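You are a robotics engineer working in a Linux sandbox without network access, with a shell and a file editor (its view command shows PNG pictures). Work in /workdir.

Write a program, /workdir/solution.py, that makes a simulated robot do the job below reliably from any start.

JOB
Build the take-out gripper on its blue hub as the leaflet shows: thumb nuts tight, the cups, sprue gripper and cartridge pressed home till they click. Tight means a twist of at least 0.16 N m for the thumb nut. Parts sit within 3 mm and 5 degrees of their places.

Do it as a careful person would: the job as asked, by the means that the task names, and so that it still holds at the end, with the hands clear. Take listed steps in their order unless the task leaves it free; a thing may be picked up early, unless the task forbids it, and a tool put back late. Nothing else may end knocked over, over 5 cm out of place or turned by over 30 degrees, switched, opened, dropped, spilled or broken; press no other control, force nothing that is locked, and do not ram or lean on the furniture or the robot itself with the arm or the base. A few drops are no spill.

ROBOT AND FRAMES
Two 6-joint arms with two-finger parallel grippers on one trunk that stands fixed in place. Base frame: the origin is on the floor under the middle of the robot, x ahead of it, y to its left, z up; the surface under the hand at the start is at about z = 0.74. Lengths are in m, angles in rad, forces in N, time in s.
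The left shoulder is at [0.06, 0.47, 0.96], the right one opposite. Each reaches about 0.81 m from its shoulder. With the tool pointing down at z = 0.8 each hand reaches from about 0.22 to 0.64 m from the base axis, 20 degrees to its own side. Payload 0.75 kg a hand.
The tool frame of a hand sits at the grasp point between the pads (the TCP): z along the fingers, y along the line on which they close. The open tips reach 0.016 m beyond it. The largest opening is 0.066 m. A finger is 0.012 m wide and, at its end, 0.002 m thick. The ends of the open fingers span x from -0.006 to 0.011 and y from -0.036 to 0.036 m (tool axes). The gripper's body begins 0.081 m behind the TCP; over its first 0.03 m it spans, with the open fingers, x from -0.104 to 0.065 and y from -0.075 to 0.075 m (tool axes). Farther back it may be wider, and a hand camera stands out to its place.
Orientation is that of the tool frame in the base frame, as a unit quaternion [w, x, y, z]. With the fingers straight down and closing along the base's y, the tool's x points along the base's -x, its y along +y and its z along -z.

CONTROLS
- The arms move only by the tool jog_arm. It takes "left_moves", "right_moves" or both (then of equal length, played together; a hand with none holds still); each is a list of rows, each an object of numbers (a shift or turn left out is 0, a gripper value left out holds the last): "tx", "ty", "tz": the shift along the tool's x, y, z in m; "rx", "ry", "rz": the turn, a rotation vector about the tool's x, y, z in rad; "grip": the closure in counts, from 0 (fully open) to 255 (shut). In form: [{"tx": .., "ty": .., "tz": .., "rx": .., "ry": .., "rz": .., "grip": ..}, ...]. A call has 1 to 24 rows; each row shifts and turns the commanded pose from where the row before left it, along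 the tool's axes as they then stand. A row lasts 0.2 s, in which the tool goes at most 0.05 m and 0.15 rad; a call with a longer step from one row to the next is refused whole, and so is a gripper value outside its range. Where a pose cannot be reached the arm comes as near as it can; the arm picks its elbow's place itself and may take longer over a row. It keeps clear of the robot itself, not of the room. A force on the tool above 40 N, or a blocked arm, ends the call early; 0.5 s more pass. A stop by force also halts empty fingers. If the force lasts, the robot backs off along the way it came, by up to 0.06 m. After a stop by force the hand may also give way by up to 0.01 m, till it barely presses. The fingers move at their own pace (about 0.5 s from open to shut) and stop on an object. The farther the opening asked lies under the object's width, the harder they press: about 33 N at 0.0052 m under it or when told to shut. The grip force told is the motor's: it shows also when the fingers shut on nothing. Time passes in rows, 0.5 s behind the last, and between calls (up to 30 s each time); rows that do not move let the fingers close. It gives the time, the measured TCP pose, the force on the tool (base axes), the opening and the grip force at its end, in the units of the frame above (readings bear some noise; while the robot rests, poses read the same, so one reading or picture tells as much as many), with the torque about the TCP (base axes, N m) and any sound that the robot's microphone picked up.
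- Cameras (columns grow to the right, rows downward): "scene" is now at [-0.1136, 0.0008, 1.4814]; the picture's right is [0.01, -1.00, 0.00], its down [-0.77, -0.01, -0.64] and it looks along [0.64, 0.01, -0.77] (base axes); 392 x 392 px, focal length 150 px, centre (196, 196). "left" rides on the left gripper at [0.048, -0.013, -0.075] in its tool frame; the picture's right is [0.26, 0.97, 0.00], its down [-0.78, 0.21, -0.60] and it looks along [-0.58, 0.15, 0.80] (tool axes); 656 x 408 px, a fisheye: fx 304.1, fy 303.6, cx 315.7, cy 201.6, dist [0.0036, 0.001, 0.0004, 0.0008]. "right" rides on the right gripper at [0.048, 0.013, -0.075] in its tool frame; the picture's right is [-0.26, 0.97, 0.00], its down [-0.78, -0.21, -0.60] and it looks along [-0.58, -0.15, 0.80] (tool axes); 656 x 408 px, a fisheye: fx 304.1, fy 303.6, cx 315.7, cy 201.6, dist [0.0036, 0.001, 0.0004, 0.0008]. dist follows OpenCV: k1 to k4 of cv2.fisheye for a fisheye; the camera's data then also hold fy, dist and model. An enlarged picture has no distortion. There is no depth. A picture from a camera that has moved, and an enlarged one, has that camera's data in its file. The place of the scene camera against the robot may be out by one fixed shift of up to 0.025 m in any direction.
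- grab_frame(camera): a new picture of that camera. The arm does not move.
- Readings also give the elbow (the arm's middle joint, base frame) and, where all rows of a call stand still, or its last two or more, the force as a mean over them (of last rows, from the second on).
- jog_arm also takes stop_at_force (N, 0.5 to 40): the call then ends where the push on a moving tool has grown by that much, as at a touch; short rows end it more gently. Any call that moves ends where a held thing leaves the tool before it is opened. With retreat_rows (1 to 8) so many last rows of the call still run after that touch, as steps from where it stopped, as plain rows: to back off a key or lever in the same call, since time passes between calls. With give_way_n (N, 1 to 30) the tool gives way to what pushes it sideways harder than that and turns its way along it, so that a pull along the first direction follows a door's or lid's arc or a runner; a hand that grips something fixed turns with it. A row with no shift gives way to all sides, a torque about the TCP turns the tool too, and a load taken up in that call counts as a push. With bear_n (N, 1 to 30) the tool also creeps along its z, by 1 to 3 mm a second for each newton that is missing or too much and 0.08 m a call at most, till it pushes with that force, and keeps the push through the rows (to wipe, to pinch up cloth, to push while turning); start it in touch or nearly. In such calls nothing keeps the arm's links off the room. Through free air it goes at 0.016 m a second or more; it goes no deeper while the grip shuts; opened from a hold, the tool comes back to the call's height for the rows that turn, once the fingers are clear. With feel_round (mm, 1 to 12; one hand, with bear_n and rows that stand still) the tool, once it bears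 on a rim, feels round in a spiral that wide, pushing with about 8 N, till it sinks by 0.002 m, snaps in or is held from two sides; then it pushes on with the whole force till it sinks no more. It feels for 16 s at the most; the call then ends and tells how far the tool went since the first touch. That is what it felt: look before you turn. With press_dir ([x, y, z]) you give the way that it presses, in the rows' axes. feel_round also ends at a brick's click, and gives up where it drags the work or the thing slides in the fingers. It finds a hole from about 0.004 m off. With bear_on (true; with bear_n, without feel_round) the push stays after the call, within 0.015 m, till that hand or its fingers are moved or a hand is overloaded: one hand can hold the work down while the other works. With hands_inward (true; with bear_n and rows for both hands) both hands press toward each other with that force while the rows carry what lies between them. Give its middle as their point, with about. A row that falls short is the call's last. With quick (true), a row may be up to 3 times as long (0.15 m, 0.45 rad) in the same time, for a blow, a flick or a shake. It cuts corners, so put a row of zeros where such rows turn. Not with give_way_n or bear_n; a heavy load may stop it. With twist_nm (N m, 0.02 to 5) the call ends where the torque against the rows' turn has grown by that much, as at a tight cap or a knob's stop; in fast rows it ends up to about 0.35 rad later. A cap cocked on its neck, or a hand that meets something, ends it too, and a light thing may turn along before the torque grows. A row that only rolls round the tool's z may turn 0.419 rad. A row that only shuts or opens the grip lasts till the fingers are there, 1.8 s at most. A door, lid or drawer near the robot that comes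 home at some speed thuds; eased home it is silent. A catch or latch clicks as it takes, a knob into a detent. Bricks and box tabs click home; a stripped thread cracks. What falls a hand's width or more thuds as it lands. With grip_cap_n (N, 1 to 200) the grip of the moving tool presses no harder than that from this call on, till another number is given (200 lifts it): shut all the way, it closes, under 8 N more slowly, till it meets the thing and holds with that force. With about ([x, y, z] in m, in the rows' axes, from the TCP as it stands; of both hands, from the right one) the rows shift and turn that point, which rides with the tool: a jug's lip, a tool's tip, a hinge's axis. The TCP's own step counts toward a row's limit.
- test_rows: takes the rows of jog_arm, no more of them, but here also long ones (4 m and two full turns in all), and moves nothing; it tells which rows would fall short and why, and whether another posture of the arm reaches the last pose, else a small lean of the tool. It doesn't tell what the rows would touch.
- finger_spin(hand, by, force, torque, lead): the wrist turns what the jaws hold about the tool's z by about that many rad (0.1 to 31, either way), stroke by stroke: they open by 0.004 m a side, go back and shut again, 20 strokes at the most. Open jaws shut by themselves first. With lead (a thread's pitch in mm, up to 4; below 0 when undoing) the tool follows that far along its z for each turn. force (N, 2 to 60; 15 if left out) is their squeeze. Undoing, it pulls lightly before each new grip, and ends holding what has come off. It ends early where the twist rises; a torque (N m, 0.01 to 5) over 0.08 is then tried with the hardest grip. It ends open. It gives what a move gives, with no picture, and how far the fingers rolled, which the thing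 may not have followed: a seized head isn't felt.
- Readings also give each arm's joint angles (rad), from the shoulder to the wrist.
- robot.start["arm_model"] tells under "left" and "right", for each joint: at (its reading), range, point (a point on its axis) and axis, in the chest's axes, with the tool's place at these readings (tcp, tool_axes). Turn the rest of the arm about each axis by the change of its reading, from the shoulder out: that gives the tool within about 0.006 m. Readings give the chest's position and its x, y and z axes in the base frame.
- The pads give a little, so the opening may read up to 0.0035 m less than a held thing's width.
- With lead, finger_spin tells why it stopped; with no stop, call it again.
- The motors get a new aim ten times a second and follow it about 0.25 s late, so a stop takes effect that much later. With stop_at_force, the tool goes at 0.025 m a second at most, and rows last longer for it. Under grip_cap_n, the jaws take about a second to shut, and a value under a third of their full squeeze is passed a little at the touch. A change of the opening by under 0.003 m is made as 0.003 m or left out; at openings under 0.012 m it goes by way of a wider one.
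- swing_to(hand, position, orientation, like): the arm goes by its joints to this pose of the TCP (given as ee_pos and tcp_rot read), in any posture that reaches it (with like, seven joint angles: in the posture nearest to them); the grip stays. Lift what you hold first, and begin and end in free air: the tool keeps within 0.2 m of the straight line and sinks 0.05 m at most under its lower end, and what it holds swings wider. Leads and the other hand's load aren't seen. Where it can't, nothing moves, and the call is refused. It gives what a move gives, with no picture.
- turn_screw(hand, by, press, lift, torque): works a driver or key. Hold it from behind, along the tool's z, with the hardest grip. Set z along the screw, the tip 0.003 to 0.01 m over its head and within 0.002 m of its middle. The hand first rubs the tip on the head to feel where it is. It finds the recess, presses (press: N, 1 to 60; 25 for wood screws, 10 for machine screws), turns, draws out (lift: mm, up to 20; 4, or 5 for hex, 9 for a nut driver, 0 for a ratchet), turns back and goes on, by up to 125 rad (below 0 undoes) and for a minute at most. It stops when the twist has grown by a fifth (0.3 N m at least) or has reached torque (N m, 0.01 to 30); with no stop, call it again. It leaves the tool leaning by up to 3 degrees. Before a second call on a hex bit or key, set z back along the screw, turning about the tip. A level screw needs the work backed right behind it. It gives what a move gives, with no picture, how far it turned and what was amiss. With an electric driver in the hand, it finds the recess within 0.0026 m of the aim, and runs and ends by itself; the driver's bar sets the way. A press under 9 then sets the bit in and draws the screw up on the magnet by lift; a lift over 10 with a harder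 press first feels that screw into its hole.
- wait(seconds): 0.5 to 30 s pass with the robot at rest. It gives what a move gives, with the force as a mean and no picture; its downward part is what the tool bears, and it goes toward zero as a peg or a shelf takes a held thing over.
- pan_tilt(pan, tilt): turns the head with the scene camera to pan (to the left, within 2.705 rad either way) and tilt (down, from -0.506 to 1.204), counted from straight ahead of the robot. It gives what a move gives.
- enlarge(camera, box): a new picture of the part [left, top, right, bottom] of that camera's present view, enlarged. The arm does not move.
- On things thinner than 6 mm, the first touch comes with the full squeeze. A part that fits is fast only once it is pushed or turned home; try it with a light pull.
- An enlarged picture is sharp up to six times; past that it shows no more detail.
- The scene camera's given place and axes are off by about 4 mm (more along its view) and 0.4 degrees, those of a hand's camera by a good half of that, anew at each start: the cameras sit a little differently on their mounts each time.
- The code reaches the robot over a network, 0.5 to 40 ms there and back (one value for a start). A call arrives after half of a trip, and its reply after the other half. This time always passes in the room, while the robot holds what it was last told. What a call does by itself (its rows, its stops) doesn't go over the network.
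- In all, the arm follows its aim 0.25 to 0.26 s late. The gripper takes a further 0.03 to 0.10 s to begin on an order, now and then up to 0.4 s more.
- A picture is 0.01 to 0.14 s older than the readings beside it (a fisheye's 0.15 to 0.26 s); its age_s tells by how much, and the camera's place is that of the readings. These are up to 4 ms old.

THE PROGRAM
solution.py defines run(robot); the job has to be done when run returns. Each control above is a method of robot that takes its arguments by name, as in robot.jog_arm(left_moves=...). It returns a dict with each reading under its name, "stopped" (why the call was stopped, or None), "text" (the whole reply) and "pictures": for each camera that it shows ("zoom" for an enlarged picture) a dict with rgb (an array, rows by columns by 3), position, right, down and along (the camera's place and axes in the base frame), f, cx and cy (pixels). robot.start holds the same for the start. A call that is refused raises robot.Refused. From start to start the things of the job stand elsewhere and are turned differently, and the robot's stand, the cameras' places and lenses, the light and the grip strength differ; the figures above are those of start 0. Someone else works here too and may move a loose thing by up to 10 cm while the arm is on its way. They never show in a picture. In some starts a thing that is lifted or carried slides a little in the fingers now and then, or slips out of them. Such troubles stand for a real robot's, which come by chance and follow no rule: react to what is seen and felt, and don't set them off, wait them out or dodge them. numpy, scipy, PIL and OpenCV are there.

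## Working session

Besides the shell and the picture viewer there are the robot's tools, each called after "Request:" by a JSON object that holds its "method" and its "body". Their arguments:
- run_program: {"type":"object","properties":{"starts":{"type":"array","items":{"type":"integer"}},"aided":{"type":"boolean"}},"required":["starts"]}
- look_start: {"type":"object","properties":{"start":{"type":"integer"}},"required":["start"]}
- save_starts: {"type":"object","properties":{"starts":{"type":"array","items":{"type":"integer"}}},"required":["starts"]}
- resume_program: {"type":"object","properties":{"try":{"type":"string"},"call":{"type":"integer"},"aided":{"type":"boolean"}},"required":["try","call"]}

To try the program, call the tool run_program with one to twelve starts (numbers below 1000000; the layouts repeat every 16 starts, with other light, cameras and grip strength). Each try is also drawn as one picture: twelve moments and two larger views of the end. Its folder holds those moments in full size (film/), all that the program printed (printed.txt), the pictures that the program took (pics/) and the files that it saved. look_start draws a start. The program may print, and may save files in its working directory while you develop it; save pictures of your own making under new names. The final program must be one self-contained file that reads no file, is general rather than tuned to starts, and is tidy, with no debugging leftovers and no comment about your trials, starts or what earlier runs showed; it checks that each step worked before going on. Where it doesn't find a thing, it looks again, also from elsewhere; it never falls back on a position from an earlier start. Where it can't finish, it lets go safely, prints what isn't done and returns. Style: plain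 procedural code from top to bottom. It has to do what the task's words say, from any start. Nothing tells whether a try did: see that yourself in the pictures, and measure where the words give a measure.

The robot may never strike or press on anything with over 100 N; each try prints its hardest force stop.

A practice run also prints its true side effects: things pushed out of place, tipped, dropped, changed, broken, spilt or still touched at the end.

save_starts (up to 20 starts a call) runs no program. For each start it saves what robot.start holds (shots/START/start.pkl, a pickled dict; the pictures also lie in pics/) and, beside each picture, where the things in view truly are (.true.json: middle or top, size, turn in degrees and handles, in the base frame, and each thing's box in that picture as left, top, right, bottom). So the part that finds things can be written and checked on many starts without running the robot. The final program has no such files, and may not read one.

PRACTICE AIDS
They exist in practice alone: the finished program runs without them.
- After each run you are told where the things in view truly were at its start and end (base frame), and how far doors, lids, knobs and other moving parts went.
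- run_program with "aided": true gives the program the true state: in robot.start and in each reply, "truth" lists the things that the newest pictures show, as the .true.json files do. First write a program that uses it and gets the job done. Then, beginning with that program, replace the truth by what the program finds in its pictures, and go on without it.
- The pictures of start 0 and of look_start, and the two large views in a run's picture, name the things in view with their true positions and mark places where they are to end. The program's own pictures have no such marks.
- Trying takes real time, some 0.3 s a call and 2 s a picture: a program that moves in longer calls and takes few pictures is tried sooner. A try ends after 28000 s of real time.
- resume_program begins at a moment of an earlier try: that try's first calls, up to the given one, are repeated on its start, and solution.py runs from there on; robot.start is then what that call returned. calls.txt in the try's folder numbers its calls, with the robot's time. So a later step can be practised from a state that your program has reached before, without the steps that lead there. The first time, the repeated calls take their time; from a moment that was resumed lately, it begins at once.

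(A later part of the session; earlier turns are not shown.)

```bash
cd /workdir; cat src/10_geometry.py src/20_shapes.py src/25_parts.py
```

```text
import cv2
import numpy as np
from scipy.spatial import ConvexHull
from scipy.spatial.transform import Rotation

MM = 0.001
DEG = np.pi / 180
UP = np.array([0.0, 0.0, 1.0])


# ---------------------------------------------------------------- poses (4 x 4 matrices)

def pose(place=(0, 0, 0), axes=None):
    T = np.eye(4)
    T[:3, 3] = place
    if axes is not None:
        T[:3, :3] = axes
    return T


def inv(T):
    return pose(-T[:3, :3].T @ T[:3, 3], T[:3, :3].T)


def apply(T, points):
    return np.asarray(points, float) @ T[:3, :3].T + T[:3, 3]


def spin(vector):
    return cv2.Rodrigues(np.asarray(vector, float))[0]


def spin_vector(axes):
    return Rotation.from_matrix(axes).as_rotvec()


def step_pose(step):
    return pose(step[:3], spin(step[3:6]))


def pose_step(T):
    return np.r_[T[:3, 3], spin_vector(T[:3, :3])]


def upright(place, yaw=0.0):
    return pose(place, spin(UP * yaw))


def shifted(T, shift):
    return pose(T[:3, 3] + shift, T[:3, :3])


def yaw_of(T):
    return np.arctan2(T[1, 0], T[0, 0])


def lean_of(T):
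    return np.arccos(np.clip(T[2, 2], -1, 1))


def wrap(angle, period=2 * np.pi):
    return (angle + period / 2) % period - period / 2


def norm(vector):
    return float(np.linalg.norm(vector))


# ---------------------------------------------------------------- shapes: lists of convex solids, given in mm

GROUND, BLUE, NAVY, STEEL, SLATE, BLACK, ALU, BRASS, RED, MAROON, GREEN, YELLOW, WOOD, FINGER, SOOT, VAGUE = range(16)
COLOURS = np.array([
    [0.08, -0.15, -0.1], [-0.45, 0.55, -0.7], [-0.45, 0.6, -1.7], [0.0, 0.0, 0.0], [0.0, 0.1, -0.9],
    [0.0, 0.02, -1.3], [0.0, 0.02, 0.0], [0.3, -1.1, -0.5], [0.9, -0.35, -0.5], [0.9, -0.35, -1.6],
    [-0.85, -0.45, -0.8], [0.2, -1.4, -0.2], [0.26, -0.42, -0.1], [0.03, 0.0, -1.3],
    [0.0, 0.0, -2.3], [0.0, 0.0, 0.0]])
COLOUR_SPREAD = np.array([0.2, 0.25, 0.6])
CONTRAST = np.linalg.norm((COLOURS[:, None] - COLOURS) / COLOUR_SPREAD, axis=2)
CONTRAST[VAGUE] = CONTRAST[:, VAGUE] = 0


def solid(stuff, corners, sharp=True, cone=None):
    """The convex hull of the corners. Solids that are not sharp only hide what lies behind them."""
    corners = np.asarray(corners, float) * MM
    hull = ConvexHull(corners)
    lines = []
    if cone is None:
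        for face, neighbours in enumerate(hull.neighbors):
            for k, other in enumerate(neighbours):
                if other > face and hull.equations[face, :3] @ hull.equations[other, :3] < 0.99:
                    lines.append(corners[np.delete(hull.simplices[face], k)])
    low, high = corners.min(0), corners.max(0)
    middle = (low + high) / 2
    return {"stuff": stuff, "sharp": sharp, "cone": cone, "lines": lines, "corners": corners, "middle": middle,
            "low": low, "high": high, "faces": corners[hull.simplices],
            "planes": np.unique(np.round(hull.equations, 7), axis=0),
            "radius": np.linalg.norm(corners - middle, axis=1).max()}


def box(stuff, xs, ys, zs, sharp=True):
    return [solid(stuff, [(x, y, z) for x in xs for y in ys for z in zs], sharp)]


def lathe(stuff, profile, x=0.0, y=0.0, sharp=True):
    """A turned body from its (radius, height) profile."""
    angles = np.arange(24) * np.pi / 12
    solids = []
    for (r0, z0), (r1, z1) in zip(profile, profile[1:]):
        if z1 > z0:
            corners = [(x + r * np.cos(a), y + r * np.sin(a), z) for r, z in ((r0, z0), (r1, z1)) for a in angles]
            solids.append(solid(stuff, corners, sharp, tuple(MM * np.array([x, y, r0, z0, r1, z1]))))
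    return solids



def cloud(shape, spacing):
    """Points all over a shape's surface."""
    points = []
    for a, b, c in np.concatenate([solid["faces"] for solid in shape]):
        n = int(max(norm(a - b), norm(b - c), norm(c - a)) / spacing) + 1
        points += [(i * a + j * b + (n - i - j) * c) / n for i in range(n + 1) for j in range(n + 1 - i)]
    points = np.array(points)
    points = points[np.unique(np.round(points / spacing), axis=0, return_index=True)[1]]
    return np.concatenate([points] + [solid["corners"] for solid in shape if not solid["cone"]])


def clearance(points, things, enough=0.02):
    """How far the points stay from the things, a list of (shape, pose); below zero if inside one."""
    least = enough
    for shape, T in things:
        local = apply(inv(T), points)
        low, high = local.min(0), local.max(0)
        for solid in shape:
            if np.all((solid["low"] < high + least) & (solid["high"] > low - least)):
                near = local[np.all((local > solid["low"] - enough) & (local < solid["high"] + enough), 1)]
                if len(near):
                    least = min(least, (near @ solid["planes"][:, :3].T + solid["planes"][:, 3]).max(1).min())
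    return least

def hub_shape():
    """Origin on the table under the square socket, x along the beam toward the round socket."""
    plate = [(i * (59.75 - a), j * (59.75 - b), z) for i in (-1, 1) for j in (-1, 1)
             for a, b, z in ((1, 1, 9.9), (0, 1, 8.9), (1, 0, 8.9), (0, 1, 0.8), (1, 0, 0.8))]
    shape = [solid(SLATE, plate)] + lathe(VAGUE, [(20, 10), (20, 32), (31, 32), (31, 44)], sharp=False)
    shape += box(BLUE, (-62, 112), (-30, 30), (44.3, 66)) + box(VAGUE, (83, 99), (-53, -30), (47, 63), False)
    shape += box(NAVY, (-6.2, 6.2), (-10.2, 10.2), (65, 66.02)) + lathe(NAVY, [(5.85, 65), (5.85, 66.02)], 90.9)
    for x in (-42, 42):
        shape += lathe(STEEL, [(2.93, 66), (2.93, 96.7), (2.1, 97.7)], x)
        for side in (-1, 1):
            shape += box(BLUE, (x + side * 10.9, x + side * 14.3), (-30, 30), (66, 70.3))
    return shape


def rail_shape():
    """Origin under the middle hole, y along the rail."""
    shape = box(ALU, (-9.95, 9.95), (-62.3, 62.3), (0, 20)) + box(BLACK, (-9.97, 9.97), (-60.9, 60.9), (7.4, 12.6))
    for side in (-1, 1):
        y = side * STEM / MM
        shape += box(BLACK, (-9.97, 9.97), (side * 62.3, side * 64.95), (0, 20.02))
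        shape += lathe(BRASS, [(7, 20), (7, 24.6)], 0, y, False) + lathe(VAGUE, [(5.6, 24.6), (5.6, 50.3)], 0, y, False)
        shape += lathe(BRASS, [(7.48, 50.3), (7.48, 56.5), (2.6, 56.5), (2.6, 59.6), (3.8, 59.6), (2.9, 63.3)], 0, y)
    return shape


def sprue_gripper_shape():
    """Origin where the body meets its tenon, y along the body's long side."""
    body = [(i * (9.9 - a), j * (15.9 - b), z) for i in (-1, 1) for j in (-1, 1)
            for a, b, z in ((0.6, 0.6, 34.1), (0, 0.6, 33.5), (0.6, 0, 33.5), (0, 0.6, 0), (0.6, 0, 0))]
    shape = [solid(GREEN, body)] + box(VAGUE, (-6, 6), (-10, 10), (-12, 0), False)
    for side in (-1, 1):
        shape += box(BLACK, (-3.8, 3.8), (side * 5.1, side * 9.9), (34.1, 56.1))
    return shape


def finger_shape(side):
    """In the tool frame, with the jaws shut."""
    tip = [(x, side * y, 16.1) for x in (8.1, -1.95) for y in (0, 1.7)]
    tip += [(x, side * y, -37) for x in (18.74, -20.74) for y in (5.16, 24.9)]
    profile = ((18, -36), (25, -43), (27.5, -52), (23, -63), (20, -80), (-25, -80), (-27, -55), (-21.5, -36))
    root = [(x, side * y, z) for x, z in profile for y in (5, 26)]
    return [solid(FINGER, tip), solid(VAGUE, root, False)]


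STEM = 43.7 * MM
HUB = hub_shape()
RAIL = rail_shape()
NUT = lathe(BLACK, [(6.7, 0), (6.7, 5.8), (11.78, 5.8), (11.78, 14.2), (11, 15)]) + lathe(SOOT, [(3.2, 14), (3.2, 15.02)])
CUP = lathe(RED, [(7.95, 0), (7.95, 11), (12.2, 13.7), (12.97, 15.4), (12.2, 17.3), (10, 19), (15.05, 26.3), (15.05, 27)])
SPRUE_GRIPPER = sprue_gripper_shape()
CARTRIDGE = lathe(YELLOW, [(9, 0), (9, 12), (7.94, 12), (7.94, 35.9), (6.6, 38)])
CARTRIDGE += lathe(VAGUE, [(5.5, -12), (5.5, 0)], sharp=False)
PEG_BOARD = box(WOOD, (-60, 60), (-60, 60), (0, 10))
PARTS_BLOCK = box(WOOD, (-20, 20), (-60, 60), (0, 18))
FINGERS = {side: finger_shape(side) for side in (-1, 1)}
PALM = (box(VAGUE, (-27, 27), (-75, 75), (-111, -80)) + box(VAGUE, (0, 65), (-30, 30), (-111, -78))
        + box(VAGUE, (-104, 0), (-30, 30), (-160, -81)) + box(VAGUE, (-35, 35), (-40, 40), (-230, -111)))
FINGER_POINTS = {side: cloud(FINGERS[side], 4 * MM) for side in (-1, 1)}
PALM_POINTS = cloud(PALM, 12 * MM)
SHAPES = {"hub": HUB, "cup rail": RAIL, "thumb nut": NUT, "suction cup": CUP, "sprue gripper": SPRUE_GRIPPER,
          "vacuum cartridge": CARTRIDGE, "peg board": PEG_BOARD, "parts block": PARTS_BLOCK}
POINTS = {name: cloud(shape, 5 * MM) for name, shape in SHAPES.items()}
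```

```bash
cd /workdir; cat src/30_vision.py src/40_arm.py
```

```text
# ---------------------------------------------------------------- fitting shapes to pictures

def make_view(picture, camera):
    """A pinhole picture with its camera's pose and its colours as log(r/g), log(b/g), log(light)."""
    rgb = np.asarray(picture["rgb"], np.float32)
    logs = np.log(cv2.GaussianBlur(rgb, (0, 0), 0.7) + 8)
    light = logs @ np.float32([0.35, 0.45, 0.2])
    colours = np.dstack([logs[..., 0] - logs[..., 1], logs[..., 2] - logs[..., 1], light - np.percentile(light, 85)])
    return {"rgb": rgb, "colours": colours.astype(np.float32), "T": camera, "f": picture["f"],
            "centre": np.array([picture["cx"], picture["cy"]])}


def project(view, points):
    local = apply(inv(view["T"]), points)
    return view["centre"] + view["f"] * local[..., :2] / np.maximum(local[..., 2:], 1e-4)


def rays(view, pixels):
    flat = (np.asarray(pixels, float) - view["centre"]) / view["f"]
    ways = np.concatenate([flat, np.ones_like(flat[..., :1])], -1) @ view["T"][:3, :3].T
    return ways / np.linalg.norm(ways, axis=-1, keepdims=True)


def cast(eye, ways, things):
    """Distance to, and stuff of, the first solid on each ray; things is a list of (shape, pose)."""
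    far = np.full(len(ways), np.inf)
    stuff = np.zeros(len(ways), int)
    for shape, T in things:
        start, local = apply(inv(T), eye), ways @ T[:3, :3]
        for solid in shape:
            to_middle = solid["middle"] - start
            near = np.nonzero(to_middle @ to_middle - np.maximum(local @ to_middle, 0) ** 2 < solid["radius"] ** 2)[0]
            if len(near) == 0:
                continue
            slope = local[near] @ solid["planes"][:, :3].T
            cross = -(solid["planes"][:, :3] @ start + solid["planes"][:, 3]) / np.where(slope == 0, 1e-12, slope)
            enter = np.where(slope < 0, cross, 0).max(1)
            leave = np.where(slope >= 0, cross, np.inf).min(1)
            hit = (enter < leave) & (enter < far[near])
            far[near[hit]] = enter[hit]
            stuff[near[hit]] = solid["stuff"]
    return far, stuff


def outline(shape, eye, spacing):
    """Points and directions along the edges and silhouettes of a shape, in its own frame."""
    points, tangents = [], []
    for solid in shape:
        if not solid["sharp"]:
            continue
        lines = list(solid["lines"])
        if solid["cone"]:
            x, y, r0, z0, r1, z1 = solid["cone"]
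            for r, z in ((r0, z0), (r1, z1)):
                a = np.linspace(0, 2 * np.pi, max(8, int(2 * np.pi * r / spacing)), endpoint=False)
                points.append(np.c_[x + r * np.cos(a), y + r * np.sin(a), np.full(len(a), z)])
                tangents.append(np.c_[-np.sin(a), np.cos(a), np.zeros(len(a))])
            ratio = (r0 + (r1 - r0) * (eye[2] - z0) / (z1 - z0)) / max(np.hypot(eye[0] - x, eye[1] - y), 1e-6)
            if abs(ratio) < 1:
                for a in np.arctan2(eye[1] - y, eye[0] - x) + np.array([-1, 1]) * np.arccos(ratio):
                    lines.append([np.array([x + r * np.cos(a), y + r * np.sin(a), z]) for r, z in ((r0, z0), (r1, z1))])
        for a, b in lines:
            count = int(norm(b - a) / spacing + 0.5)
            if count:
                points.append(a + np.outer((np.arange(count) + 0.5) / count, b - a))
                tangents.append(np.tile((b - a) / norm(b - a), (count, 1)))
    return np.concatenate(points), np.concatenate(tangents)


def visible_edges(view, things, others, gap):
    """Edge points of the things that should show in the view, with the stuff on their two sides."""
    eye = view["T"][:3, 3]
    points, tangents = [], []
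    for shape, T in things:
        local_eye = apply(inv(T), eye)
        p, t = outline(shape, local_eye, gap * norm(local_eye) / view["f"])
        points.append(apply(T, p))
        tangents.append(t @ T[:3, :3].T)
    points, tangents = np.concatenate(points), np.concatenate(tangents)
    pixels = project(view, points)
    along = project(view, points + 0.1 * MM * tangents) - pixels
    distance = np.linalg.norm(points - eye, axis=1)
    length = np.linalg.norm(along, axis=1)
    keep = np.all((pixels > 4) & (pixels < np.array(view["rgb"].shape[1::-1]) - 5), axis=1)
    keep &= ((points - eye) @ view["T"][:3, 2] > 0.01) & (length > 0.02 * MM * view["f"] / distance)
    points, pixels, distance = points[keep], pixels[keep], distance[keep]
    normals = along[keep][:, ::-1] * [1, -1] / length[keep, None]
    aside = normals * np.maximum(1.0, 0.3 * MM * view["f"] / distance)[:, None]
    far, stuff = cast(eye, rays(view, np.r_[pixels - aside, pixels, pixels + aside]), things + others)
    far, stuff = far.reshape(3, -1), stuff.reshape(3, -1)
    slack = 0.6 * MM + 1.5 * distance / view["f"]
    keep = (far[1] > distance - slack) & (np.maximum(far[0], far[2]) > distance - slack)
    keep &= CONTRAST[stuff[0], stuff[2]] > 1.0
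    return {"points": points[keep], "pixels": pixels[keep], "normals": normals[keep],
            "first": stuff[0, keep], "second": stuff[2, keep]}


def sample(image, pixels):
    shape = pixels.shape[:-1]
    grid = np.ascontiguousarray(pixels.reshape(shape[0], -1, 2), np.float32)
    return cv2.remap(image, grid, None, cv2.INTER_LINEAR, borderMode=cv2.BORDER_REPLICATE).reshape(shape + (3,))


def blend(colours, edges):
    """How far each colour has gone from the stuff on an edge's first side (0) to that on its second (1)."""
    first = COLOURS[edges["first"]]
    change = COLOURS[edges["second"]] - first
    weights = change / COLOUR_SPREAD ** 2
    weights /= np.sum(weights * change, 1, keepdims=True)
    return np.clip(np.einsum("nkc,nc->nk", colours, weights) - np.sum(first * weights, 1, keepdims=True), 0, 1)


def best_shift(view, edges, reach):
    """The shift of the picture, within reach pixels, that puts the most edge points on fitting edges."""
    stride = max(2.0, reach / 18)
    pick = slice(None, None, len(edges["pixels"]) // 250 + 1)
    edges = {key: value[pick] for key, value in edges.items()}
    steps = np.arange(-int(reach / stride), int(reach / stride) + 1) * stride
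    shifts = np.stack(np.meshgrid(steps, steps), -1).reshape(-1, 2)
    soft = cv2.GaussianBlur(view["colours"], (0, 0), stride / 3)
    at = edges["pixels"][:, None] + shifts
    aside = edges["normals"][:, None] * stride
    score = (blend(sample(soft, at + aside), edges) - blend(sample(soft, at - aside), edges)).mean(0)
    return shifts[np.argmax(score * (1 - 0.15 * np.sum(shifts ** 2, 1) / reach ** 2))]


def find_edges(view, edges, reach):
    """For each edge point: how far along its normal the picture's edge lies, and how clear that is."""
    steps = np.arange(-reach - 4, reach + 5.0)
    at = edges["pixels"][:, None] + steps[:, None] * edges["normals"][:, None]
    level = blend(sample(view["colours"], at), edges)
    rise = (level[:, 6:-2] + level[:, 5:-3] - level[:, 3:-5] - level[:, 2:-6]) / 2
    best = np.argmax(np.minimum(rise, 0.6 + 0.2 * rise) * np.exp(-0.5 * (steps[4:-4] / (reach + 1)) ** 2), 1)
    rows = np.arange(len(best))
    strip = sample(view["rgb"], at)[rows[:, None], best[:, None] + np.arange(1, 8)]
    across = strip[:, 5:].mean(1) - strip[:, :2].mean(1)
    slope = np.maximum(np.einsum("nkc,nc->nk", np.diff(strip, axis=1), across), 0) ** 2 + 1e-9
    return steps[4:-4][best] + slope @ np.arange(-2.5, 3) / slope.sum(1), rise[rows, best]


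def edge_jacobian(view, edges, T):
    """How a small step of the pose T, in its own frame, moves the edge points along their normals."""
    local = apply(inv(view["T"]), edges["points"])
    n = edges["normals"]
    gradient = np.c_[n, -np.sum(n * local[:, :2], 1) / local[:, 2]] * view["f"] / local[:, 2:]
    gradient = gradient @ view["T"][:3, :3].T @ T[:3, :3]
    return np.c_[gradient, np.cross(apply(inv(T), edges["points"]), gradient)]


def fit(view, pieces, guess, spread, others=(), reach=0.0):
    """The pose of a rigid group of pieces (shape, pose in the group) that fits the picture's edges.

    spread is the uncertainty of the guess along and about its own axes, reach the distance searched round it.
    Returns the pose, the share of the edge points that were found, and the covariance of the pose."""
    T, others = guess.copy(), list(others)
    prior = np.diag(1 / np.asarray(spread, float) ** 2)
    information, share = prior, 0.0
    scale = view["f"] / norm(T[:3, 3] - view["T"][:3, 3])
    wide = int(np.clip(2.0 * MM * scale, 4, 16))
    for number, window in enumerate(([0] if reach else []) + [wide, wide, wide // 2 + 1, 3, 2]):
        edges = visible_edges(view, [(shape, T @ place) for shape, place in pieces], others, np.clip(MM * scale, 2.5, 6))
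        if len(edges["pixels"]) < 12:
            return guess, 0.0, np.linalg.inv(prior)
        if window == 0:
            offsets = edges["normals"] @ best_shift(view, edges, max(reach * scale, 4))
            clear, noise = np.ones(len(offsets)), [100.0]
        else:
            offsets, clear = find_edges(view, edges, window)
            noise = np.geomspace(max(window / 2, 0.7), max(window / 8, 0.7), 6)
        J = edge_jacobian(view, edges, T)
        drift = pose_step(inv(guess) @ T)
        step = np.zeros(6)
        for width in noise:
            weights = np.clip(3 * clear - 0.3, 0, 1) / (1 + ((offsets - J @ step) / width) ** 2) ** 2
            weights *= min(1, 60 / len(weights)) / (0.5 if window else 3.0) ** 2
            information = J.T @ (weights[:, None] * J) + prior
            step = np.linalg.solve(information, J.T @ (weights * offsets) - prior @ drift)
        T = T @ step_pose(step)
        share = float(np.mean((clear > 0.15) & (np.abs(offsets - J @ step) < max(1.2, 0.25 * MM * scale))))
    return T, share, np.linalg.inv(information)


# ---------------------------------------------------------------- the arms
# The world frame is the hub's. Each arm learns how its readings map into it from its own looks at the hub.

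JOINTS = [0, 1, 3, 4, 5, 6]
GIVE = np.array([11.0, 2.8, 2.7, 10.0, 8.0, 100.0]) * 1e-3        # rad per N m
STICK = np.array([4.0, 1.0, 1.0, 2.5, 2.5, 6.0]) * 1e-3           # rad of friction without load
LOAD_STICK = np.array([0.0, 0.55, 0.65, 0.0, 0.0, 0.0])           # friction as a share of the load
LINKS = [(1, 0.79, 1, 2, 0.68), (2, 0.32, 2, 4, 0.35), (3, 0.41, 2, 4, 0.84), (4, 0.77, 4, 6, 0.54)]
WRIST = 0.2
REACH = 0.595
OPEN = 0.066
PINCH = pose([3 * MM, 0, 14 * MM])                                # between the fingertips, in the tool frame
MAP_SPREAD = np.array([0.03, 0.03, 0.02, 0.08, 0.008, 0.008, 0.04, 0.04, 0.04, 0.005, 0.005, 0.005])


class Trouble(Exception):
    """A step did not work."""


def quaternion_axes(q):
    return Rotation.from_quat([q[1], q[2], q[3], q[0]]).as_matrix()


def camera_pose(picture):
    axes = np.array([picture["right"], picture["down"], picture["along"]]).T
    return pose(picture["position"], Rotation.from_matrix(axes).as_matrix())


def make_arm(robot, hand):
    start, model = robot.start, robot.start["arm_model"][hand]
    chest = pose(start["chest position"], np.array(start["chest axes"]).T)
    axes = np.array(model["axis"])[JOINTS] @ chest[:3, :3].T
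    tool = chest @ pose(model["tcp"], Rotation.from_matrix(np.array(model["tool_axes"]).T).as_matrix())
    arm = {"robot": robot, "hand": hand, "at": np.array(model["at"])[JOINTS], "range": np.array(model["range"])[JOINTS],
           "points": apply(chest, np.array(model["point"])[JOINTS]), "axes": axes / np.linalg.norm(axes, axis=1)[:, None],
           "tool": tool, "lens": start["pictures"][hand], "mount": inv(tool) @ camera_pose(start["pictures"][hand]),
           "base": np.eye(4), "map": np.zeros(12), "trim": np.eye(4), "sightings": [], "aim": None,
           "way": np.zeros(6), "bias": np.zeros((3, 6)), "held": None, "sounds": []}
    note(arm, start)
    return arm


def forward(arm, q):
    """The tool's pose as the readings give it, its Jacobian, and the torques of the arm's weight."""
    R, shift = np.eye(3), np.zeros(3)
    axes, points = np.empty((6, 3)), np.empty((7, 3))
    for j in range(6):
        axes[j], points[j] = R @ arm["axes"][j], R @ arm["points"][j] + shift
        R = R @ spin(arm["axes"][j] * (q[j] - arm["at"][j]))
        shift = points[j] - R @ arm["points"][j]
    T = pose(shift, R) @ arm["tool"]
    points[6] = T[:3, 3]
    weight = np.zeros(6)
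    for last, mass, a, b, share in LINKS:
        lever = (points[a] + share * (points[b] - points[a]) - points[:last + 1])
        weight[:last + 1] += 9.81 * mass * (axes[:last + 1, 1] * lever[:, 0] - axes[:last + 1, 0] * lever[:, 1])
    return T, np.r_[np.cross(axes, points[6] - points[:6]).T, axes.T], weight


def inverse(arm, T, q):
    """Joint angles near q that give the pose T, and how far they miss it."""
    q = np.array(q, float)
    for _ in range(25):
        now, J, _ = forward(arm, q)
        error = np.r_[T[:3, 3] - now[:3, 3], spin_vector(T[:3, :3] @ now[:3, :3].T)]
        if np.abs(error).max() < 2e-6:
            break
        step = np.linalg.solve(J.T @ J + 1e-6 * np.eye(6), J.T @ error)
        q += step * min(1, 0.3 / np.abs(step).max())
        q[[2, 4]] = np.maximum(q[[2, 4]], [0.25, 0.15])
    return q, np.abs(error).max()


def note(arm, reply):
    hand = arm["hand"]
    read = pose(reply[hand + "_ee_pos"], quaternion_axes(reply[hand + "_tcp_rot"]))
    q = np.array(reply[hand + "_joint angles"])[JOINTS]
    T, J, _ = forward(arm, q)
    weights = np.array([6.0, 6.0, 6.0, 1.0, 1.0, 1.0])
    error = weights * np.r_[read[:3, 3] - T[:3, 3], spin_vector(read[:3, :3] @ T[:3, :3].T)]
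    J = weights[:, None] * J
    arm["q"] = q + np.linalg.solve(J.T @ J + np.eye(6), J.T @ error)
    arm["width"], arm["squeeze"] = reply[hand + "_gripper_width"], reply[hand + "_finger_force"]
    arm["force"], arm["torque"] = np.array(reply[hand + "_force"]), np.array(reply[hand + "_ft_torque"])
    arm["sounds"] += [line for line in reply["text"].splitlines() if "sound" in line]


def mapping(arm, values):
    """The base in the world, the joints' true offsets, and the hand's twist on the wrist."""
    return upright(values[:3], values[3]) @ arm["base"], np.r_[0, values[4:9]], pose(axes=spin(values[9:]))


def tool_pose(arm, q=None):
    """Where the tool truly is, in the world."""
    base, offsets, twist = mapping(arm, arm["map"])
    return base @ forward(arm, (arm["q"] if q is None else q) + offsets)[0] @ twist @ arm["trim"]


def shoulder(arm):
    return apply(mapping(arm, arm["map"])[0], arm["points"][1])


def joints_for(arm, T, q=None):
    """The joint readings, near q, at which the tool truly is at T; None if it can't get there."""
    base, offsets, twist = mapping(arm, arm["map"])
    to_wrist = T[:3, 3] - WRIST * T[:3, 2] - shoulder(arm)
    if norm(to_wrist) > REACH + 0.008:
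        return None
    if q is None:
        bearing = np.arctan2(to_wrist[1], to_wrist[0])
        q = np.array([bearing - yaw_of(base), 0.5, 1.3, 0, 1.2, wrap(bearing - heading_of(T))])
    q, miss = inverse(arm, inv(base) @ T @ inv(twist @ arm["trim"]), q + offsets)
    q = q - offsets
    return q if miss < 1e-4 and np.all((q > arm["range"][:, 0] + 0.05) & (q < arm["range"][:, 1] - 0.05)) else None


def learn(arm, seen, covariance):
    """Take in a look at the hub that showed the tool at the pose seen."""
    covariance = covariance + np.diag([0.4 * MM] * 3 + [0.1 * DEG] * 3) ** 2
    arm["sightings"].append((arm["q"].copy(), seen, np.linalg.cholesky(np.linalg.inv(covariance)).T))

    def misfit(values):
        base, offsets, twist = mapping(arm, values)
        errors = [scale @ pose_step(inv(T) @ base @ forward(arm, q + offsets)[0] @ twist) for q, T, scale in arm["sightings"]]
        return np.concatenate(errors + [values / MAP_SPREAD])

    for _ in range(3):
        error = misfit(arm["map"])
        J = np.array([(misfit(arm["map"] + step) - error) / 1e-6 for step in 1e-6 * np.eye(12)]).T
        arm["map"] = arm["map"] - np.linalg.lstsq(J, error, rcond=None)[0]


def lag(arm, q, way, force=(0, 0, 0)):
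    """How far each joint rests from its aim after a move in the given way, with the tool pushing by force."""
    _, J, weight = forward(arm, q)
    load = GIVE * (weight - J[:3].T @ np.asarray(force, float))
    return load - way * (STICK + LOAD_STICK * np.abs(load)) + arm["bias"][way.astype(int), np.arange(6)]


def counts(width):
    return int(round(np.clip(255 * (1 - width / OPEN), 0, 255)))


def send(arm, aims, rests=1, **options):
    """Take the commanded pose through the aims (joint angles). Returns why it was stopped, or None."""
    rows, last = [], arm["aim"]
    for aim in aims:
        T = forward(arm, aim)[0]
        step = pose_step(inv(last) @ T)
        parts = int(max(norm(step[:3]) / 0.048, norm(step[3:]) / 0.145)) + 1
        for k in range(parts):
            shift = spin(step[3:] * k / parts).T @ step[:3]
            rows.append(dict(zip(("tx", "ty", "tz", "rx", "ry", "rz"), (np.r_[shift, step[3:]] / parts).tolist())))
        last = T
    rows += [{"tz": 0.0}] * rests
    for first in range(0, len(rows), 24):
        reply = arm["robot"].jog_arm(**{arm["hand"] + "_moves": rows[first:first + 24]}, **options)
        note(arm, reply)
        if reply["stopped"]:
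            arm["aim"] = forward(arm, arm["q"] - lag(arm, arm["q"], np.zeros(6)))[0]
            return reply["stopped"]
    arm["aim"] = last
    return None


def swing(arm, q):
    """Go by the joints; this also sets the commanded pose beyond doubt."""
    arm["way"] = np.sign(q - arm["q"])
    aim = forward(arm, q - lag(arm, q, arm["way"]))[0]
    x, y, z, w = Rotation.from_matrix(aim[:3, :3]).as_quat().tolist()
    like = np.insert(q, 2, 0.0).tolist()
    note(arm, arm["robot"].swing_to(hand=arm["hand"], position=aim[:3, 3].tolist(), orientation=[w, x, y, z], like=like))
    arm["aim"] = aim


def between(A, B, stride, turn):
    """Poses on the straight way from A to B, without A."""
    shift, rotation = B[:3, 3] - A[:3, 3], spin_vector(A[:3, :3].T @ B[:3, :3])
    count = int(max(norm(shift) / stride, norm(rotation) / turn)) + 1
    return [pose(A[:3, 3] + shift * k / count, A[:3, :3] @ spin(rotation * k / count)) for k in range(1, count + 1)]


def move(arm, *stops, speed=0.12, free=True, force=(0, 0, 0), **options):
    """Take the tool straight through the stops, with the joints' sag and friction allowed for."""
    q, last, aims = arm["q"], tool_pose(arm), []
    way = arm["way"]
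    for stop in stops:
        for T in between(last, stop, speed * 0.2, 0.13):
            after = joints_for(arm, T, q)
            if after is None:
                raise Trouble("the %s hand cannot reach its next pose" % arm["hand"])
            way = np.where(np.abs(after - q) > 3e-4, np.sign(after - q), way)
            q = after
            aims.append(q - lag(arm, q, way, force))
        last = stop
    before, arm["way"] = arm["q"], way
    stopped = send(arm, aims, **options)
    if free and not stopped:
        gain = 0.35
        index = way.astype(int), np.arange(6)
        arm["bias"][index] = np.clip(arm["bias"][index] + gain * (arm["q"] - q), -0.012, 0.012)
    return stopped


def glide(arm, q, **options):
    """Take the joints evenly to q."""
    arm["way"] = np.sign(q - arm["q"])
    count = int(np.max(np.abs(q - arm["q"]) / [0.07, 0.07, 0.1, 0.12, 0.12, 0.13])) + 1
    path = np.linspace(arm["q"], q, count + 1)[1:]
    return send(arm, [p - lag(arm, p, arm["way"]) for p in path], **options)


def settle(arm, T, within=0.3 * MM, point=PINCH):
    """Bring the tool to T in free air, correcting till the given point of it is within that distance."""
    for _ in range(7):
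        miss = norm(((tool_pose(arm) - T) @ point)[:3, 3])
        if miss < within:
            break
        move(arm, T, speed=0.06)
    return miss


def set_jaws(arm, width, **options):
    rows = [{"grip": counts(width)}] + [{"tz": 0.0}] * 2
    note(arm, arm["robot"].jog_arm(**{arm["hand"] + "_moves": rows}, **options))


def heading_of(tool):
    return np.arctan2(-tool[0, 1], tool[1, 1])


def hand_pose(place, heading, tilt):
    """The tool with its fingertips at place, leaning by tilt so that it points toward heading, jaws level."""
    axes = spin(UP * heading) @ spin([0, -tilt, 0]) @ np.diag([-1.0, 1.0, -1.0])
    return pose(place, axes) @ inv(PINCH)


def hand_points(width):
    return np.concatenate([PALM_POINTS] + [FINGER_POINTS[side] + [0, side * width / 2, 0] for side in (-1, 1)])


# ---------------------------------------------------------------- the hand cameras

def fingers(arm, tool):
    return [(FINGERS[side], tool @ pose([0, side * arm["width"] / 2, 0])) for side in (-1, 1)]


def corners(things):
    return np.concatenate([apply(T, solid["corners"]) for shape, T in things for solid in shape])


def fisheye_pixels(arm, camera, points):
    local = apply(inv(camera), points)
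    radius = np.maximum(np.hypot(local[:, 0], local[:, 1]), 1e-9)
    lens = arm["lens"]
    return [lens["cx"], lens["cy"]] + lens["f"] * (np.arctan2(radius, local[:, 2]) / radius)[:, None] * local[:, :2]


def look(arm, points, margin=25):
    """An enlarged picture from the hand's camera that takes in the points."""
    camera = tool_pose(arm) @ arm["mount"]
    pixels = fisheye_pixels(arm, camera, points)
    height, width = arm["lens"]["rgb"].shape[:2]
    low = np.clip(pixels.min(0) - margin, [width / 2 - 220, 0], [width / 2 + 110, height - 110])
    high = np.clip(pixels.max(0) + margin, low + 110, [width / 2 + 220, height])
    reply = arm["robot"].enlarge(camera=arm["hand"], box=[int(v) for v in (*low, *high)])
    return make_view(reply["pictures"]["zoom"], camera)


def calibrate_camera(arm):
    """Find how the camera truly sits on the hand, from where it sees the open fingers."""
    tool = tool_pose(arm)
    view = look(arm, apply(tool, [(x, y, z) for x, z in ((0.008, 0.016), (-0.012, -0.012)) for y in (-0.036, 0.036)]))
    seen, share, _ = fit(view, fingers(arm, np.eye(4)), tool, [2.5 * MM] * 3 + [0.15 * DEG] * 3, reach=7 * MM)
    seen, share, _ = fit(view, fingers(arm, np.eye(4)), seen, [2.5 * MM] * 3 + [0.15 * DEG] * 3)
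    if share > 0.7:
        arm["mount"] = inv(seen) @ view["T"]
    return share > 0.7


def hub_sighting(arm, view, pieces, others, spread, reach):
    """Where the view says that the tool is, going by the hub; the share of edges found; the covariance."""
    tool = view["T"] @ inv(arm["mount"])
    hub, share, covariance = fit(view, pieces, np.eye(4), spread, fingers(arm, tool) + others, reach)
    seen = inv(hub) @ tool
    R, (x, y, z) = seen[:3, :3].T, seen[:3, 3]
    carry = np.block([[R, R @ np.array([[0, z, -y], [-z, 0, x], [y, -x, 0]])], [np.zeros((3, 3)), R]])
    return seen, share, carry @ covariance @ carry.T
```

```bash
cd /workdir; cat src/50_handling.py dev/setup.py dev/rec.py dev/e4.py dev/mk.sh dev/off.py
```

```text
# ---------------------------------------------------------------- things, and ways between them

def make_thing(name, T):
    return {"name": name, "shape": SHAPES[name], "pose": T, "fitted": False}


def standing(things, *but):
    return [(thing["shape"], thing["pose"]) for thing in things if not any(thing is other for other in but)]


def moving_points(arm, width=None):
    points = hand_points(arm["width"] if width is None else width)
    held = arm["held"]
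    return points if held is None else np.r_[points, apply(held["grip"], POINTS[held["name"]])]


def room(points, T, obstacles, enough=0.02):
    points = apply(T, points)
    return min(points[:, 2].min(), clearance(points, obstacles, enough))


def within_reach(arm, T):
    """T, leant toward the shoulder about the fingertips as far as it takes to reach it."""
    tips, home = (T @ PINCH)[:3, 3], shoulder(arm)
    axis = np.cross(UP, home - tips)
    lean = pose(tips, spin(axis / norm(axis) * DEG)) @ pose(-tips)
    for _ in range(40):
        if norm(T[:3, 3] - WRIST * T[:3, 2] - home) < REACH:
            break
        T = lean @ T
    return T


def travel(arm, goal, things, margin=12 * MM):
    """Go up, across and down to the goal, no higher than it takes to keep clear of the things."""
    start, end = tool_pose(arm), joints_for(arm, goal)
    if end is None:
        raise Trouble("the %s hand cannot reach where it has to go" % arm["hand"])
    points, obstacles = moving_points(arm), standing(things, arm["held"])
    first, last = (start @ PINCH)[:3, 3], (goal @ PINCH)[:3, 3]
    count = int(max(norm(last - first) / 0.015, np.abs(end - arm["q"]).max() / 0.1)) + 2
    line = [pose(place, tool_pose(arm, q)[:3, :3]) @ inv(PINCH)
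            for place, q in zip(np.linspace(first, last, count), np.linspace(arm["q"], end, count))]
    heights = []
    for T in line:
        lift = 0.0
        while lift < 0.25 and room(points, within_reach(arm, shifted(T, UP * lift)), obstacles, margin) < margin:
            lift += 0.006
        heights.append(T[2, 3] + lift)
    heights = np.array([max(heights[max(k - 1, 0):k + 2]) for k in range(count)])
    heights = np.minimum(np.maximum.accumulate(heights), np.maximum.accumulate(heights[::-1])[::-1])
    up = [shifted(start, UP * lift) for lift in np.arange(0.015, heights[0] - start[2, 3], 0.015)]
    down = [shifted(goal, UP * lift) for lift in np.arange(0.015, heights[-1] - goal[2, 3], 0.015)][::-1]
    across = [shifted(T, UP * (height - T[2, 3])) for T, height in zip(line, heights)]
    stopped = move(arm, *[within_reach(arm, T) for T in up + across + down], goal, speed=0.15, rests=2)
    if stopped:
        raise Trouble("the %s hand was stopped on its way: %s" % (arm["hand"], stopped))


def in_sight(arm, things, *but):
    """What may hide something from the hand's camera."""
    tool, held = tool_pose(arm), arm["held"]
    if held is not None:
        held["pose"] = tool @ held["grip"]
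    return standing(things, *but) + fingers(arm, tool)


def locate(arm, thing, things, reach=8 * MM):
    """Correct a standing thing's pose from a picture of the hand's camera. Returns the share of its edges found."""
    view = look(arm, corners(standing([thing])))
    others = in_sight(arm, things, thing)
    spread = [4 * MM, 4 * MM, 1 * MM, 0.5 * DEG, 0.5 * DEG, 3 * DEG]
    T, share, _ = fit(view, [(thing["shape"], np.eye(4))], thing["pose"], spread, others, reach)
    T, share, _ = fit(view, [(thing["shape"], np.eye(4))], T, spread, others)
    debug(view, [(thing["shape"], T)], others, "locate %s %.2f %s" % (thing["name"], share, mmdeg(inv(thing["pose"]) @ T)))
    if share > 0.5:
        thing["pose"] = upright(T[:3, 3], yaw_of(T))
    return share


def measure_grip(arm, things):
    """Correct the held thing's pose in the hand. Returns the share of its edges found."""
    held, pinch = arm["held"], tool_pose(arm) @ PINCH
    others = in_sight(arm, things, held)
    view = look(arm, corners(standing([held])), 15)
    pieces = [(held["shape"], inv(PINCH) @ held["grip"])]
    spread = [2 * MM, 0.7 * MM, 2 * MM, 1.5 * DEG, 4 * DEG, 1.5 * DEG]
    T, share, _ = fit(view, pieces, pinch, spread, others, 4 * MM)
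    T, share, cov = fit(view, pieces, T, spread, others)
    debug(view, [(held["shape"], T @ pieces[0][1])], others, "grip %s %.2f %s sd %s" % (held["name"], share, mmdeg(inv(pinch) @ T), np.sqrt(np.diag(cov)) * [1000, 1000, 1000, 57, 57, 57]))
    if share > 0.5:
        held["grip"] = PINCH @ inv(pinch) @ T @ pieces[0][1]
    return share


def sight_hub(arm, things):
    """Learn from a look at the hub where the hand truly is."""
    arm["trim"] = np.eye(4)
    fixed = [thing for thing in things if thing["fitted"]]
    view = look(arm, corners(standing(fixed)), 10)
    others = in_sight(arm, things, *fixed)
    seen, share, covariance = hub_sighting(arm, view, standing(fixed), others, [2 * MM] * 3 + [0.5 * DEG] * 3, 3 * MM)
    debug(view, [(s, tool_pose(arm) @ inv(seen) @ T) for s, T in standing(fixed)], others, "hub %.2f %s" % (share, mmdeg(inv(tool_pose(arm)) @ seen)))
    if share > 0.6:
        learn(arm, seen, covariance)
    return share
def setup(robot,hands=('left','right')):
    A={h:make_arm(robot,h) for h in('left','right')}
    for h,a in A.items():
        a['base']=inv(upright([0.513,-0.063,0.74])); s=1 if h=='left' else -1
        a['home']=hand_pose([-0.25,0.063+s*0.33,0.26],0,0)
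        swing(a,joints_for(a,a['home'],a['q']))
        print(h,'mount ok',calibrate_camera(a),a['mount'][:3,3]*1000)
    for h in hands:
        a=A[h]; s=1 if h=='left' else -1
        for place,head,tilt in (([(-0.07,0.08,0.15),-45,10],[(-0.14,0.04,0.15),-25,25],[(0.0,0.10,0.16),-85,35],[(-0.14,0.10,0.13),-35,30]) if s>0 else ([(-0.05,-0.05,0.16),45,10],[(-0.10,-0.01,0.17),0,20],[(0.02,-0.07,0.15),90,30],[(-0.06,-0.07,0.14),40,35])):
            move(a,hand_pose(place,head*DEG,tilt*DEG),speed=0.2,rests=3)
            v=look(a,corners([(HUB,np.eye(4))]))
            seen,q,C=hub_sighting(a,v,[(HUB,np.eye(4))],[],[0.01]*3+[0.04]*3,0.03 if len(a['sightings'])<2 else 0.008)
            e=mmdeg(inv(tool_pose(a))@seen)
            if q>0.6: learn(a,seen,C)
            print(h,'%.2f'%q,e,mmdeg(inv(tool_pose(a))@seen))
        print(a['map']*1000)
        move(a,shifted(tool_pose(a),[-0.03,0,0.04]),a['home'],speed=0.2)
    return A
def truth_of(robot,name):
    return [(np.array(t['centre'])-[0.513,-0.063,0.74],t['yaw']*DEG,t) for t in robot.start['truth'] if t['name']==name]
BASEZ={'cup rail':(0,90),'thumb nut':(0,0),'suction cup':(0.010,0),'sprue gripper':(0.018,90),'vacuum cartridge':(0.018,0),'peg board':(0,0),'parts block':(0,90)}
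def true_things(robot):
    things=[make_thing('hub',np.eye(4))]; things[0]['fitted']=True
    for t in robot.truth:
        if t['name'] in BASEZ:
            z,dy=BASEZ[t['name']]; things.append(make_thing(t['name'],upright([t['centre'][0]-0.5115,t['centre'][1]+0.061,z],(t['yaw']+dy)*DEG)))
    return things
def named(things,n): return [t for t in things if t['name']==n]
def tips(a): return (tool_pose(a)@PINCH)[:3,3]
def heldpos(a): return (tool_pose(a)@a['held']['grip'])
def pick0(a,th,things,point,heading,tilt,width,gap=0.016,lift=0.025):
    set_jaws(a,width+gap)
    T=hand_pose(apply(th['pose'],point),heading,tilt); travel(a,shifted(T,UP*0.03),things)
    locate(a,th,things)
    T=hand_pose(apply(th['pose'],point),heading,tilt); move(a,shifted(T,UP*0.012),T,speed=0.05); print('settled',settle(a,T,0.8*MM)*1000)
    set_jaws(a,0); print('closed',a['width'],a['squeeze'],(tool_pose(a)-T)[:3,3]*1000,a['force'])
    th['grip']=inv(tool_pose(a))@th['pose']; th['grip'][1,3]-=apply(th['grip'],point)[1]; a['held']=th
    print('lift',move(a,shifted(tool_pose(a),UP*lift),speed=0.04),a['width'],a['force'])
    measure_grip(a,things)
def push0(a,F,T=None):
    q=a['q'] if T is None else joints_for(a,T,a['q'])
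    st=send(a,[q-lag(a,q,a['way'],[0,0,-F])],rests=2); r=LOG[-1][2]
    print('F',F,'at',(heldpos(a)[:3,3] if a['held'] else tips(a))*1000,r.get(a['hand']+'_mean force'),a['width'],st,[l for l in r['text'].splitlines() if not l.startswith(('left','right','chest','head','clock'))])

import pickle
np.set_printoptions(precision=2,suppress=True,linewidth=170)
LOG=[]; NOTES=[]
class Rec:
    def __init__(s,robot): s._r=robot; s.start=robot.start; s.Refused=robot.Refused; s.truth=robot.start.get('truth')
    def __getattr__(s,n):
        def f(**k):
            r=getattr(s._r,n)(**k)
            if r.get('truth'): s.truth=r['truth']
            LOG.append((n,k,{a:(b if a!='pictures' else {c:{x:y for x,y in p.items() if x!='rgb'} for c,p in b.items()}) for a,b in r.items()}))
            if r['stopped']: print('   [%d] %s stopped: %s'%(len(LOG),n,r['stopped']))
            return r
        return f
_look=look
def look(arm,*a,**k):
    v=_look(arm,*a,**k); LOG[-1][2]['pictures']['zoom'].update(T=v['T'],mount=arm['mount'].copy(),width=arm['width'],call=len(LOG),held=arm['held'] and arm['held']['pose'].copy()); v['call']=len(LOG); return v
def dump(): pickle.dump(LOG,open('log.pkl','wb'))
def mmdeg(T): return np.round(pose_step(T)*[1000,1000,1000,57.3,57.3,57.3],2)
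def debug(view,things,others,text):
    print('  [%d] %s'%(view.get('call',0),text))
    im=(255*(view['rgb']/255)**0.7).astype(np.uint8)
    e=visible_edges(view,list(things),list(others),4)
    if len(e['pixels']):
        o,c=find_edges(view,e,3)
        for p,a,b in zip(e['pixels'],o,c):
            cv2.circle(im,tuple(int(v) for v in np.round(p*8)),8,(0,255,0) if abs(a)<1.5 and b>0.15 else (255,0,255),-1,cv2.LINE_AA,3)
    cv2.putText(im,'%d '%view.get('call',0)+text[:32],(4,22),0,0.8,(255,255,0),2)
    cv2.imwrite('d%04d_%d.jpg'%(view.get('call',0),len(NOTES)),im[...,::-1]); NOTES.append(text)
def main(robot):
    A=setup(robot,('right',)); a=A['right']; things=true_things(robot)
    for name,point,h0,h1,tilt,w,seat in (('sprue gripper',[0,0,0.046],None,0,13,0.020,[0,0,0.066]),('vacuum cartridge',[0,0,0.032],0,41,27,0.016,[0.0909,0,0.066])):
        th=named(things,name)[0]
        pick0(a,th,things,point,yaw_of(th['pose']) if h0 is None else h0*DEG,tilt*DEG,w)
        def target(up):
            T=upright(np.array(seat)+UP*up,0)@inv(th['grip'])
            return T if h0 is None else upright(np.array(seat)+UP*up,h1*DEG-heading_of(T))@inv(th['grip'])
        travel(a,target(0.020),things)
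        sight_hub(a,things); measure_grip(a,things)
        l=A['left']; 
        if h0 is None:
            travel(l,hand_pose([-0.05,0.10,0.09],-55*DEG,45*DEG),things)
        look(l,np.array(seat)+[[0,0,0.05],[0,0,-0.01]],25)
        move(a,target(0.016),speed=0.03); print('settled',settle(a,target(0.015),0.6*MM)*1000,heldpos(a)[:3,3]*1000)
        for up in (0.011,0.008,0.005,0.002,0.0):
            move(a,target(up),speed=0.02,free=False); print(up,heldpos(a)[:3,3]*1000,a['force'])
        look(l,np.array(seat)+[[0,0,0.05],[0,0,-0.01]],25)
        for F in (5,10,15,20,25,30,35,15,0): push0(a,F)
        look(l,np.array(seat)+[[0,0,0.05],[0,0,-0.01]],25)
        set_jaws(a,w+0.008); a['held']=None; th['pose']=pose(seat)
        move(a,within_reach(a,shifted(tool_pose(a),UP*0.03))); locate(a,th,things)
    travel(a,a['home'],things)
#!/bin/bash
cd /workdir; cat $(ls src/[1-5]*.py) dev/rec.py dev/setup.py $1 > solution.py; cat >> solution.py <<'EOT'

def run(robot):
    try: main(Rec(robot))
    finally: dump()
EOT
python3 -c "import solution"
import sys,glob,pickle,time; sys.path.insert(0,'/workdir/dev')
for f in sorted(glob.glob('/workdir/src/[1-5]*.py')): exec(compile(open(f).read(),f,'exec'))
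np.set_printoptions(precision=2,suppress=True,linewidth=170)
class R0:
    def __init__(s,n=0): s.start=pickle.load(open(f'/workdir/shots/{n}/start.pkl','rb'))
def arms(n=0):
    r=R0(n); A={h:make_arm(r,h) for h in('left','right')}
    for a in A.values(): a['base']=inv(upright([0.513,-0.063,0.74]))
    return A
def reach(a,T): return norm(T[:3,3]-WRIST*T[:3,2]-shoulder(a))
```

View /workdir/start0/pics/000_scene.png

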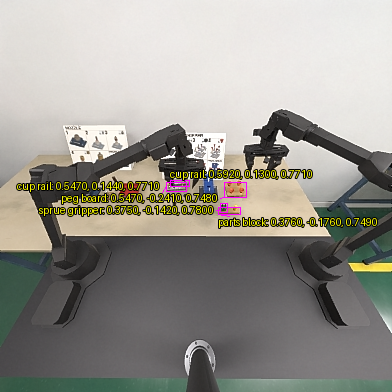

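```bash
cd /workdir; ls runs runs/005_* | head -80; cat shots/0/pics/000_scene.true.json | head -60; cat dev/last.sh dev/mont.py dev/data.py
```

```text
runs:
002_start1
003_start0
004_start0
005_start0
005_start1
005_start2
005_start3
006_start0
007_start0
008_start0
009_start0
010_start0
011_start0
012_start0

runs/005_start0:
calls.txt
film
film.png
log.pkl
pics
printed.txt
solution.py

runs/005_start1:
calls.txt
film
film.png
log.pkl
pics
printed.txt
solution.py

runs/005_start2:
calls.txt
film
film.png
log.pkl
pics
printed.txt
solution.py

runs/005_start3:
calls.txt
film
film.png
log.pkl
pics
printed.txt
solution.py
{"time_s": 0.0, "things": [{"name": "cup rail", "centre": [0.547, 0.144, 0.771], "size": [0.13, 0.02, 0.063], "yaw": -85.0, "tilt": 0, "foot_top_z": [0.74, 0.803], "box": [166, 182, 186, 191]}, {"name": "cup rail", "centre": [0.592, 0.13, 0.771], "size": [0.13, 0.02, 0.063], "yaw": -87.0, "tilt": 0, "foot_top_z": [0.74, 0.803], "box": [170, 180, 189, 186]}, {"name": "thumb nut", "centre": [0.424, 0.143, 0.747], "size": [0.024, 0.024, 0.015], "yaw": -73.0, "tilt": 0, "foot_top_z": [0.74, 0.755]}, {"name": "suction cup", "centre": [0.513, -0.211, 0.763], "size": [0.03, 0.03, 0.027], "yaw": -86.0, "tilt": 0, "foot_top_z": [0.75, 0.777]}, {"name": "suction cup", "centre": [0.518, -0.275, 0.763], "size": [0.03, 0.03, 0.027], "yaw": -86.0, "tilt": 0, "foot_top_z": [0.75, 0.777]}, {"name": "thumb nut", "centre": [0.487, 0.082, 0.747], "size": [0.024, 0.024, 0.015], "yaw": -64.0, "tilt": 0, "foot_top_z": [0.74, 0.755]}, {"name": "suction cup", "centre": [0.577, -0.207, 0.763], "size": [0.03, 0.03, 0.027], "yaw": -86.0, "tilt": 0, "foot_top_z": [0.75, 0.777]}, {"name": "suction cup", "centre": [0.581, -0.271, 0.763], "size": [0.03, 0.03, 0.027], "yaw": -86.0, "tilt":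 0, "foot_top_z": [0.75, 0.777]}, {"name": "sprue gripper", "centre": [0.375, -0.142, 0.78], "size": [0.032, 0.02, 0.068], "yaw": -89.0, "tilt": 0, "foot_top_z": [0.746, 0.814], "box": [220, 203, 227, 212]}, {"name": "vacuum cartridge", "centre": [0.376, -0.21, 0.771], "size": [0.018, 0.018, 0.05], "yaw": -89.0, "tilt": 0, "foot_top_z": [0.746, 0.796]}, {"name": "parts block", "centre": [0.376, -0.176, 0.749], "size": [0.12, 0.04, 0.018], "yaw": -89.0, "tilt": 0, "foot_top_z": [0.74, 0.758], "box": [218, 207, 240, 214]}, {"name": "peg board", "centre": [0.547, -0.241, 0.748], "size": [0.12, 0.12, 0.016], "yaw": -86.0, "tilt": 0, "foot_top_z": [0.74, 0.756], "box": [224, 182, 246, 197]}]}#!/bin/bash
ls -d /workdir/runs/* | sort -V | tail -1
import sys
from PIL import Image, ImageDraw
def mont(files,out='/workdir/pics/m.png',cols=3,w=520,rot=True):
    ims=[]
    for f in files:
        im=Image.open(f).convert('RGB') if isinstance(f,str) else Image.fromarray(f)
        im=im.resize((w,int(im.height*w/im.width)),Image.LANCZOS)
        if isinstance(f,str): ImageDraw.Draw(im).text((3,3),f.split('/')[-1],fill=(255,0,255))
        ims.append(im)
    rows=[ims[i:i+cols] for i in range(0,len(ims),cols)]
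    H=sum(max(i.height for i in r) for r in rows)
    W=Image.new('RGB',(w*cols,H)); y=0
    for r in rows:
        for k,i in enumerate(r): W.paste(i,(k*w,y))
        y+=max(i.height for i in r)
    W.save(out)
if __name__=='__main__':
    mont(sys.argv[3:],cols=int(sys.argv[1]),w=int(sys.argv[2]))
import pickle, glob, json, numpy as np, cv2
def load(run):
    """calls with pictures attached"""
    log=pickle.load(open(run+'/log.pkl','rb')); files=sorted((f for f in glob.glob(run+'/pics/*.png') if '/000_' not in f),key=lambda f:int(f.split('/')[-1].split('_')[0])); k=0; last=None; out=[]
    for n,a,r in log:
        if 'left_ee_pos' in r: last=r
        for c,p in r.get('pictures',{}).items():
            p=dict(p); p['file']=files[k]; k+=1; p['cam']=a.get('camera'); p['read']=last; p['zoom']=c=='zoom'; p['truth']=r.get('truth'); out.append(p)
    return log,out
def rgb(p): return cv2.imread(p['file'])[...,::-1].copy()
```

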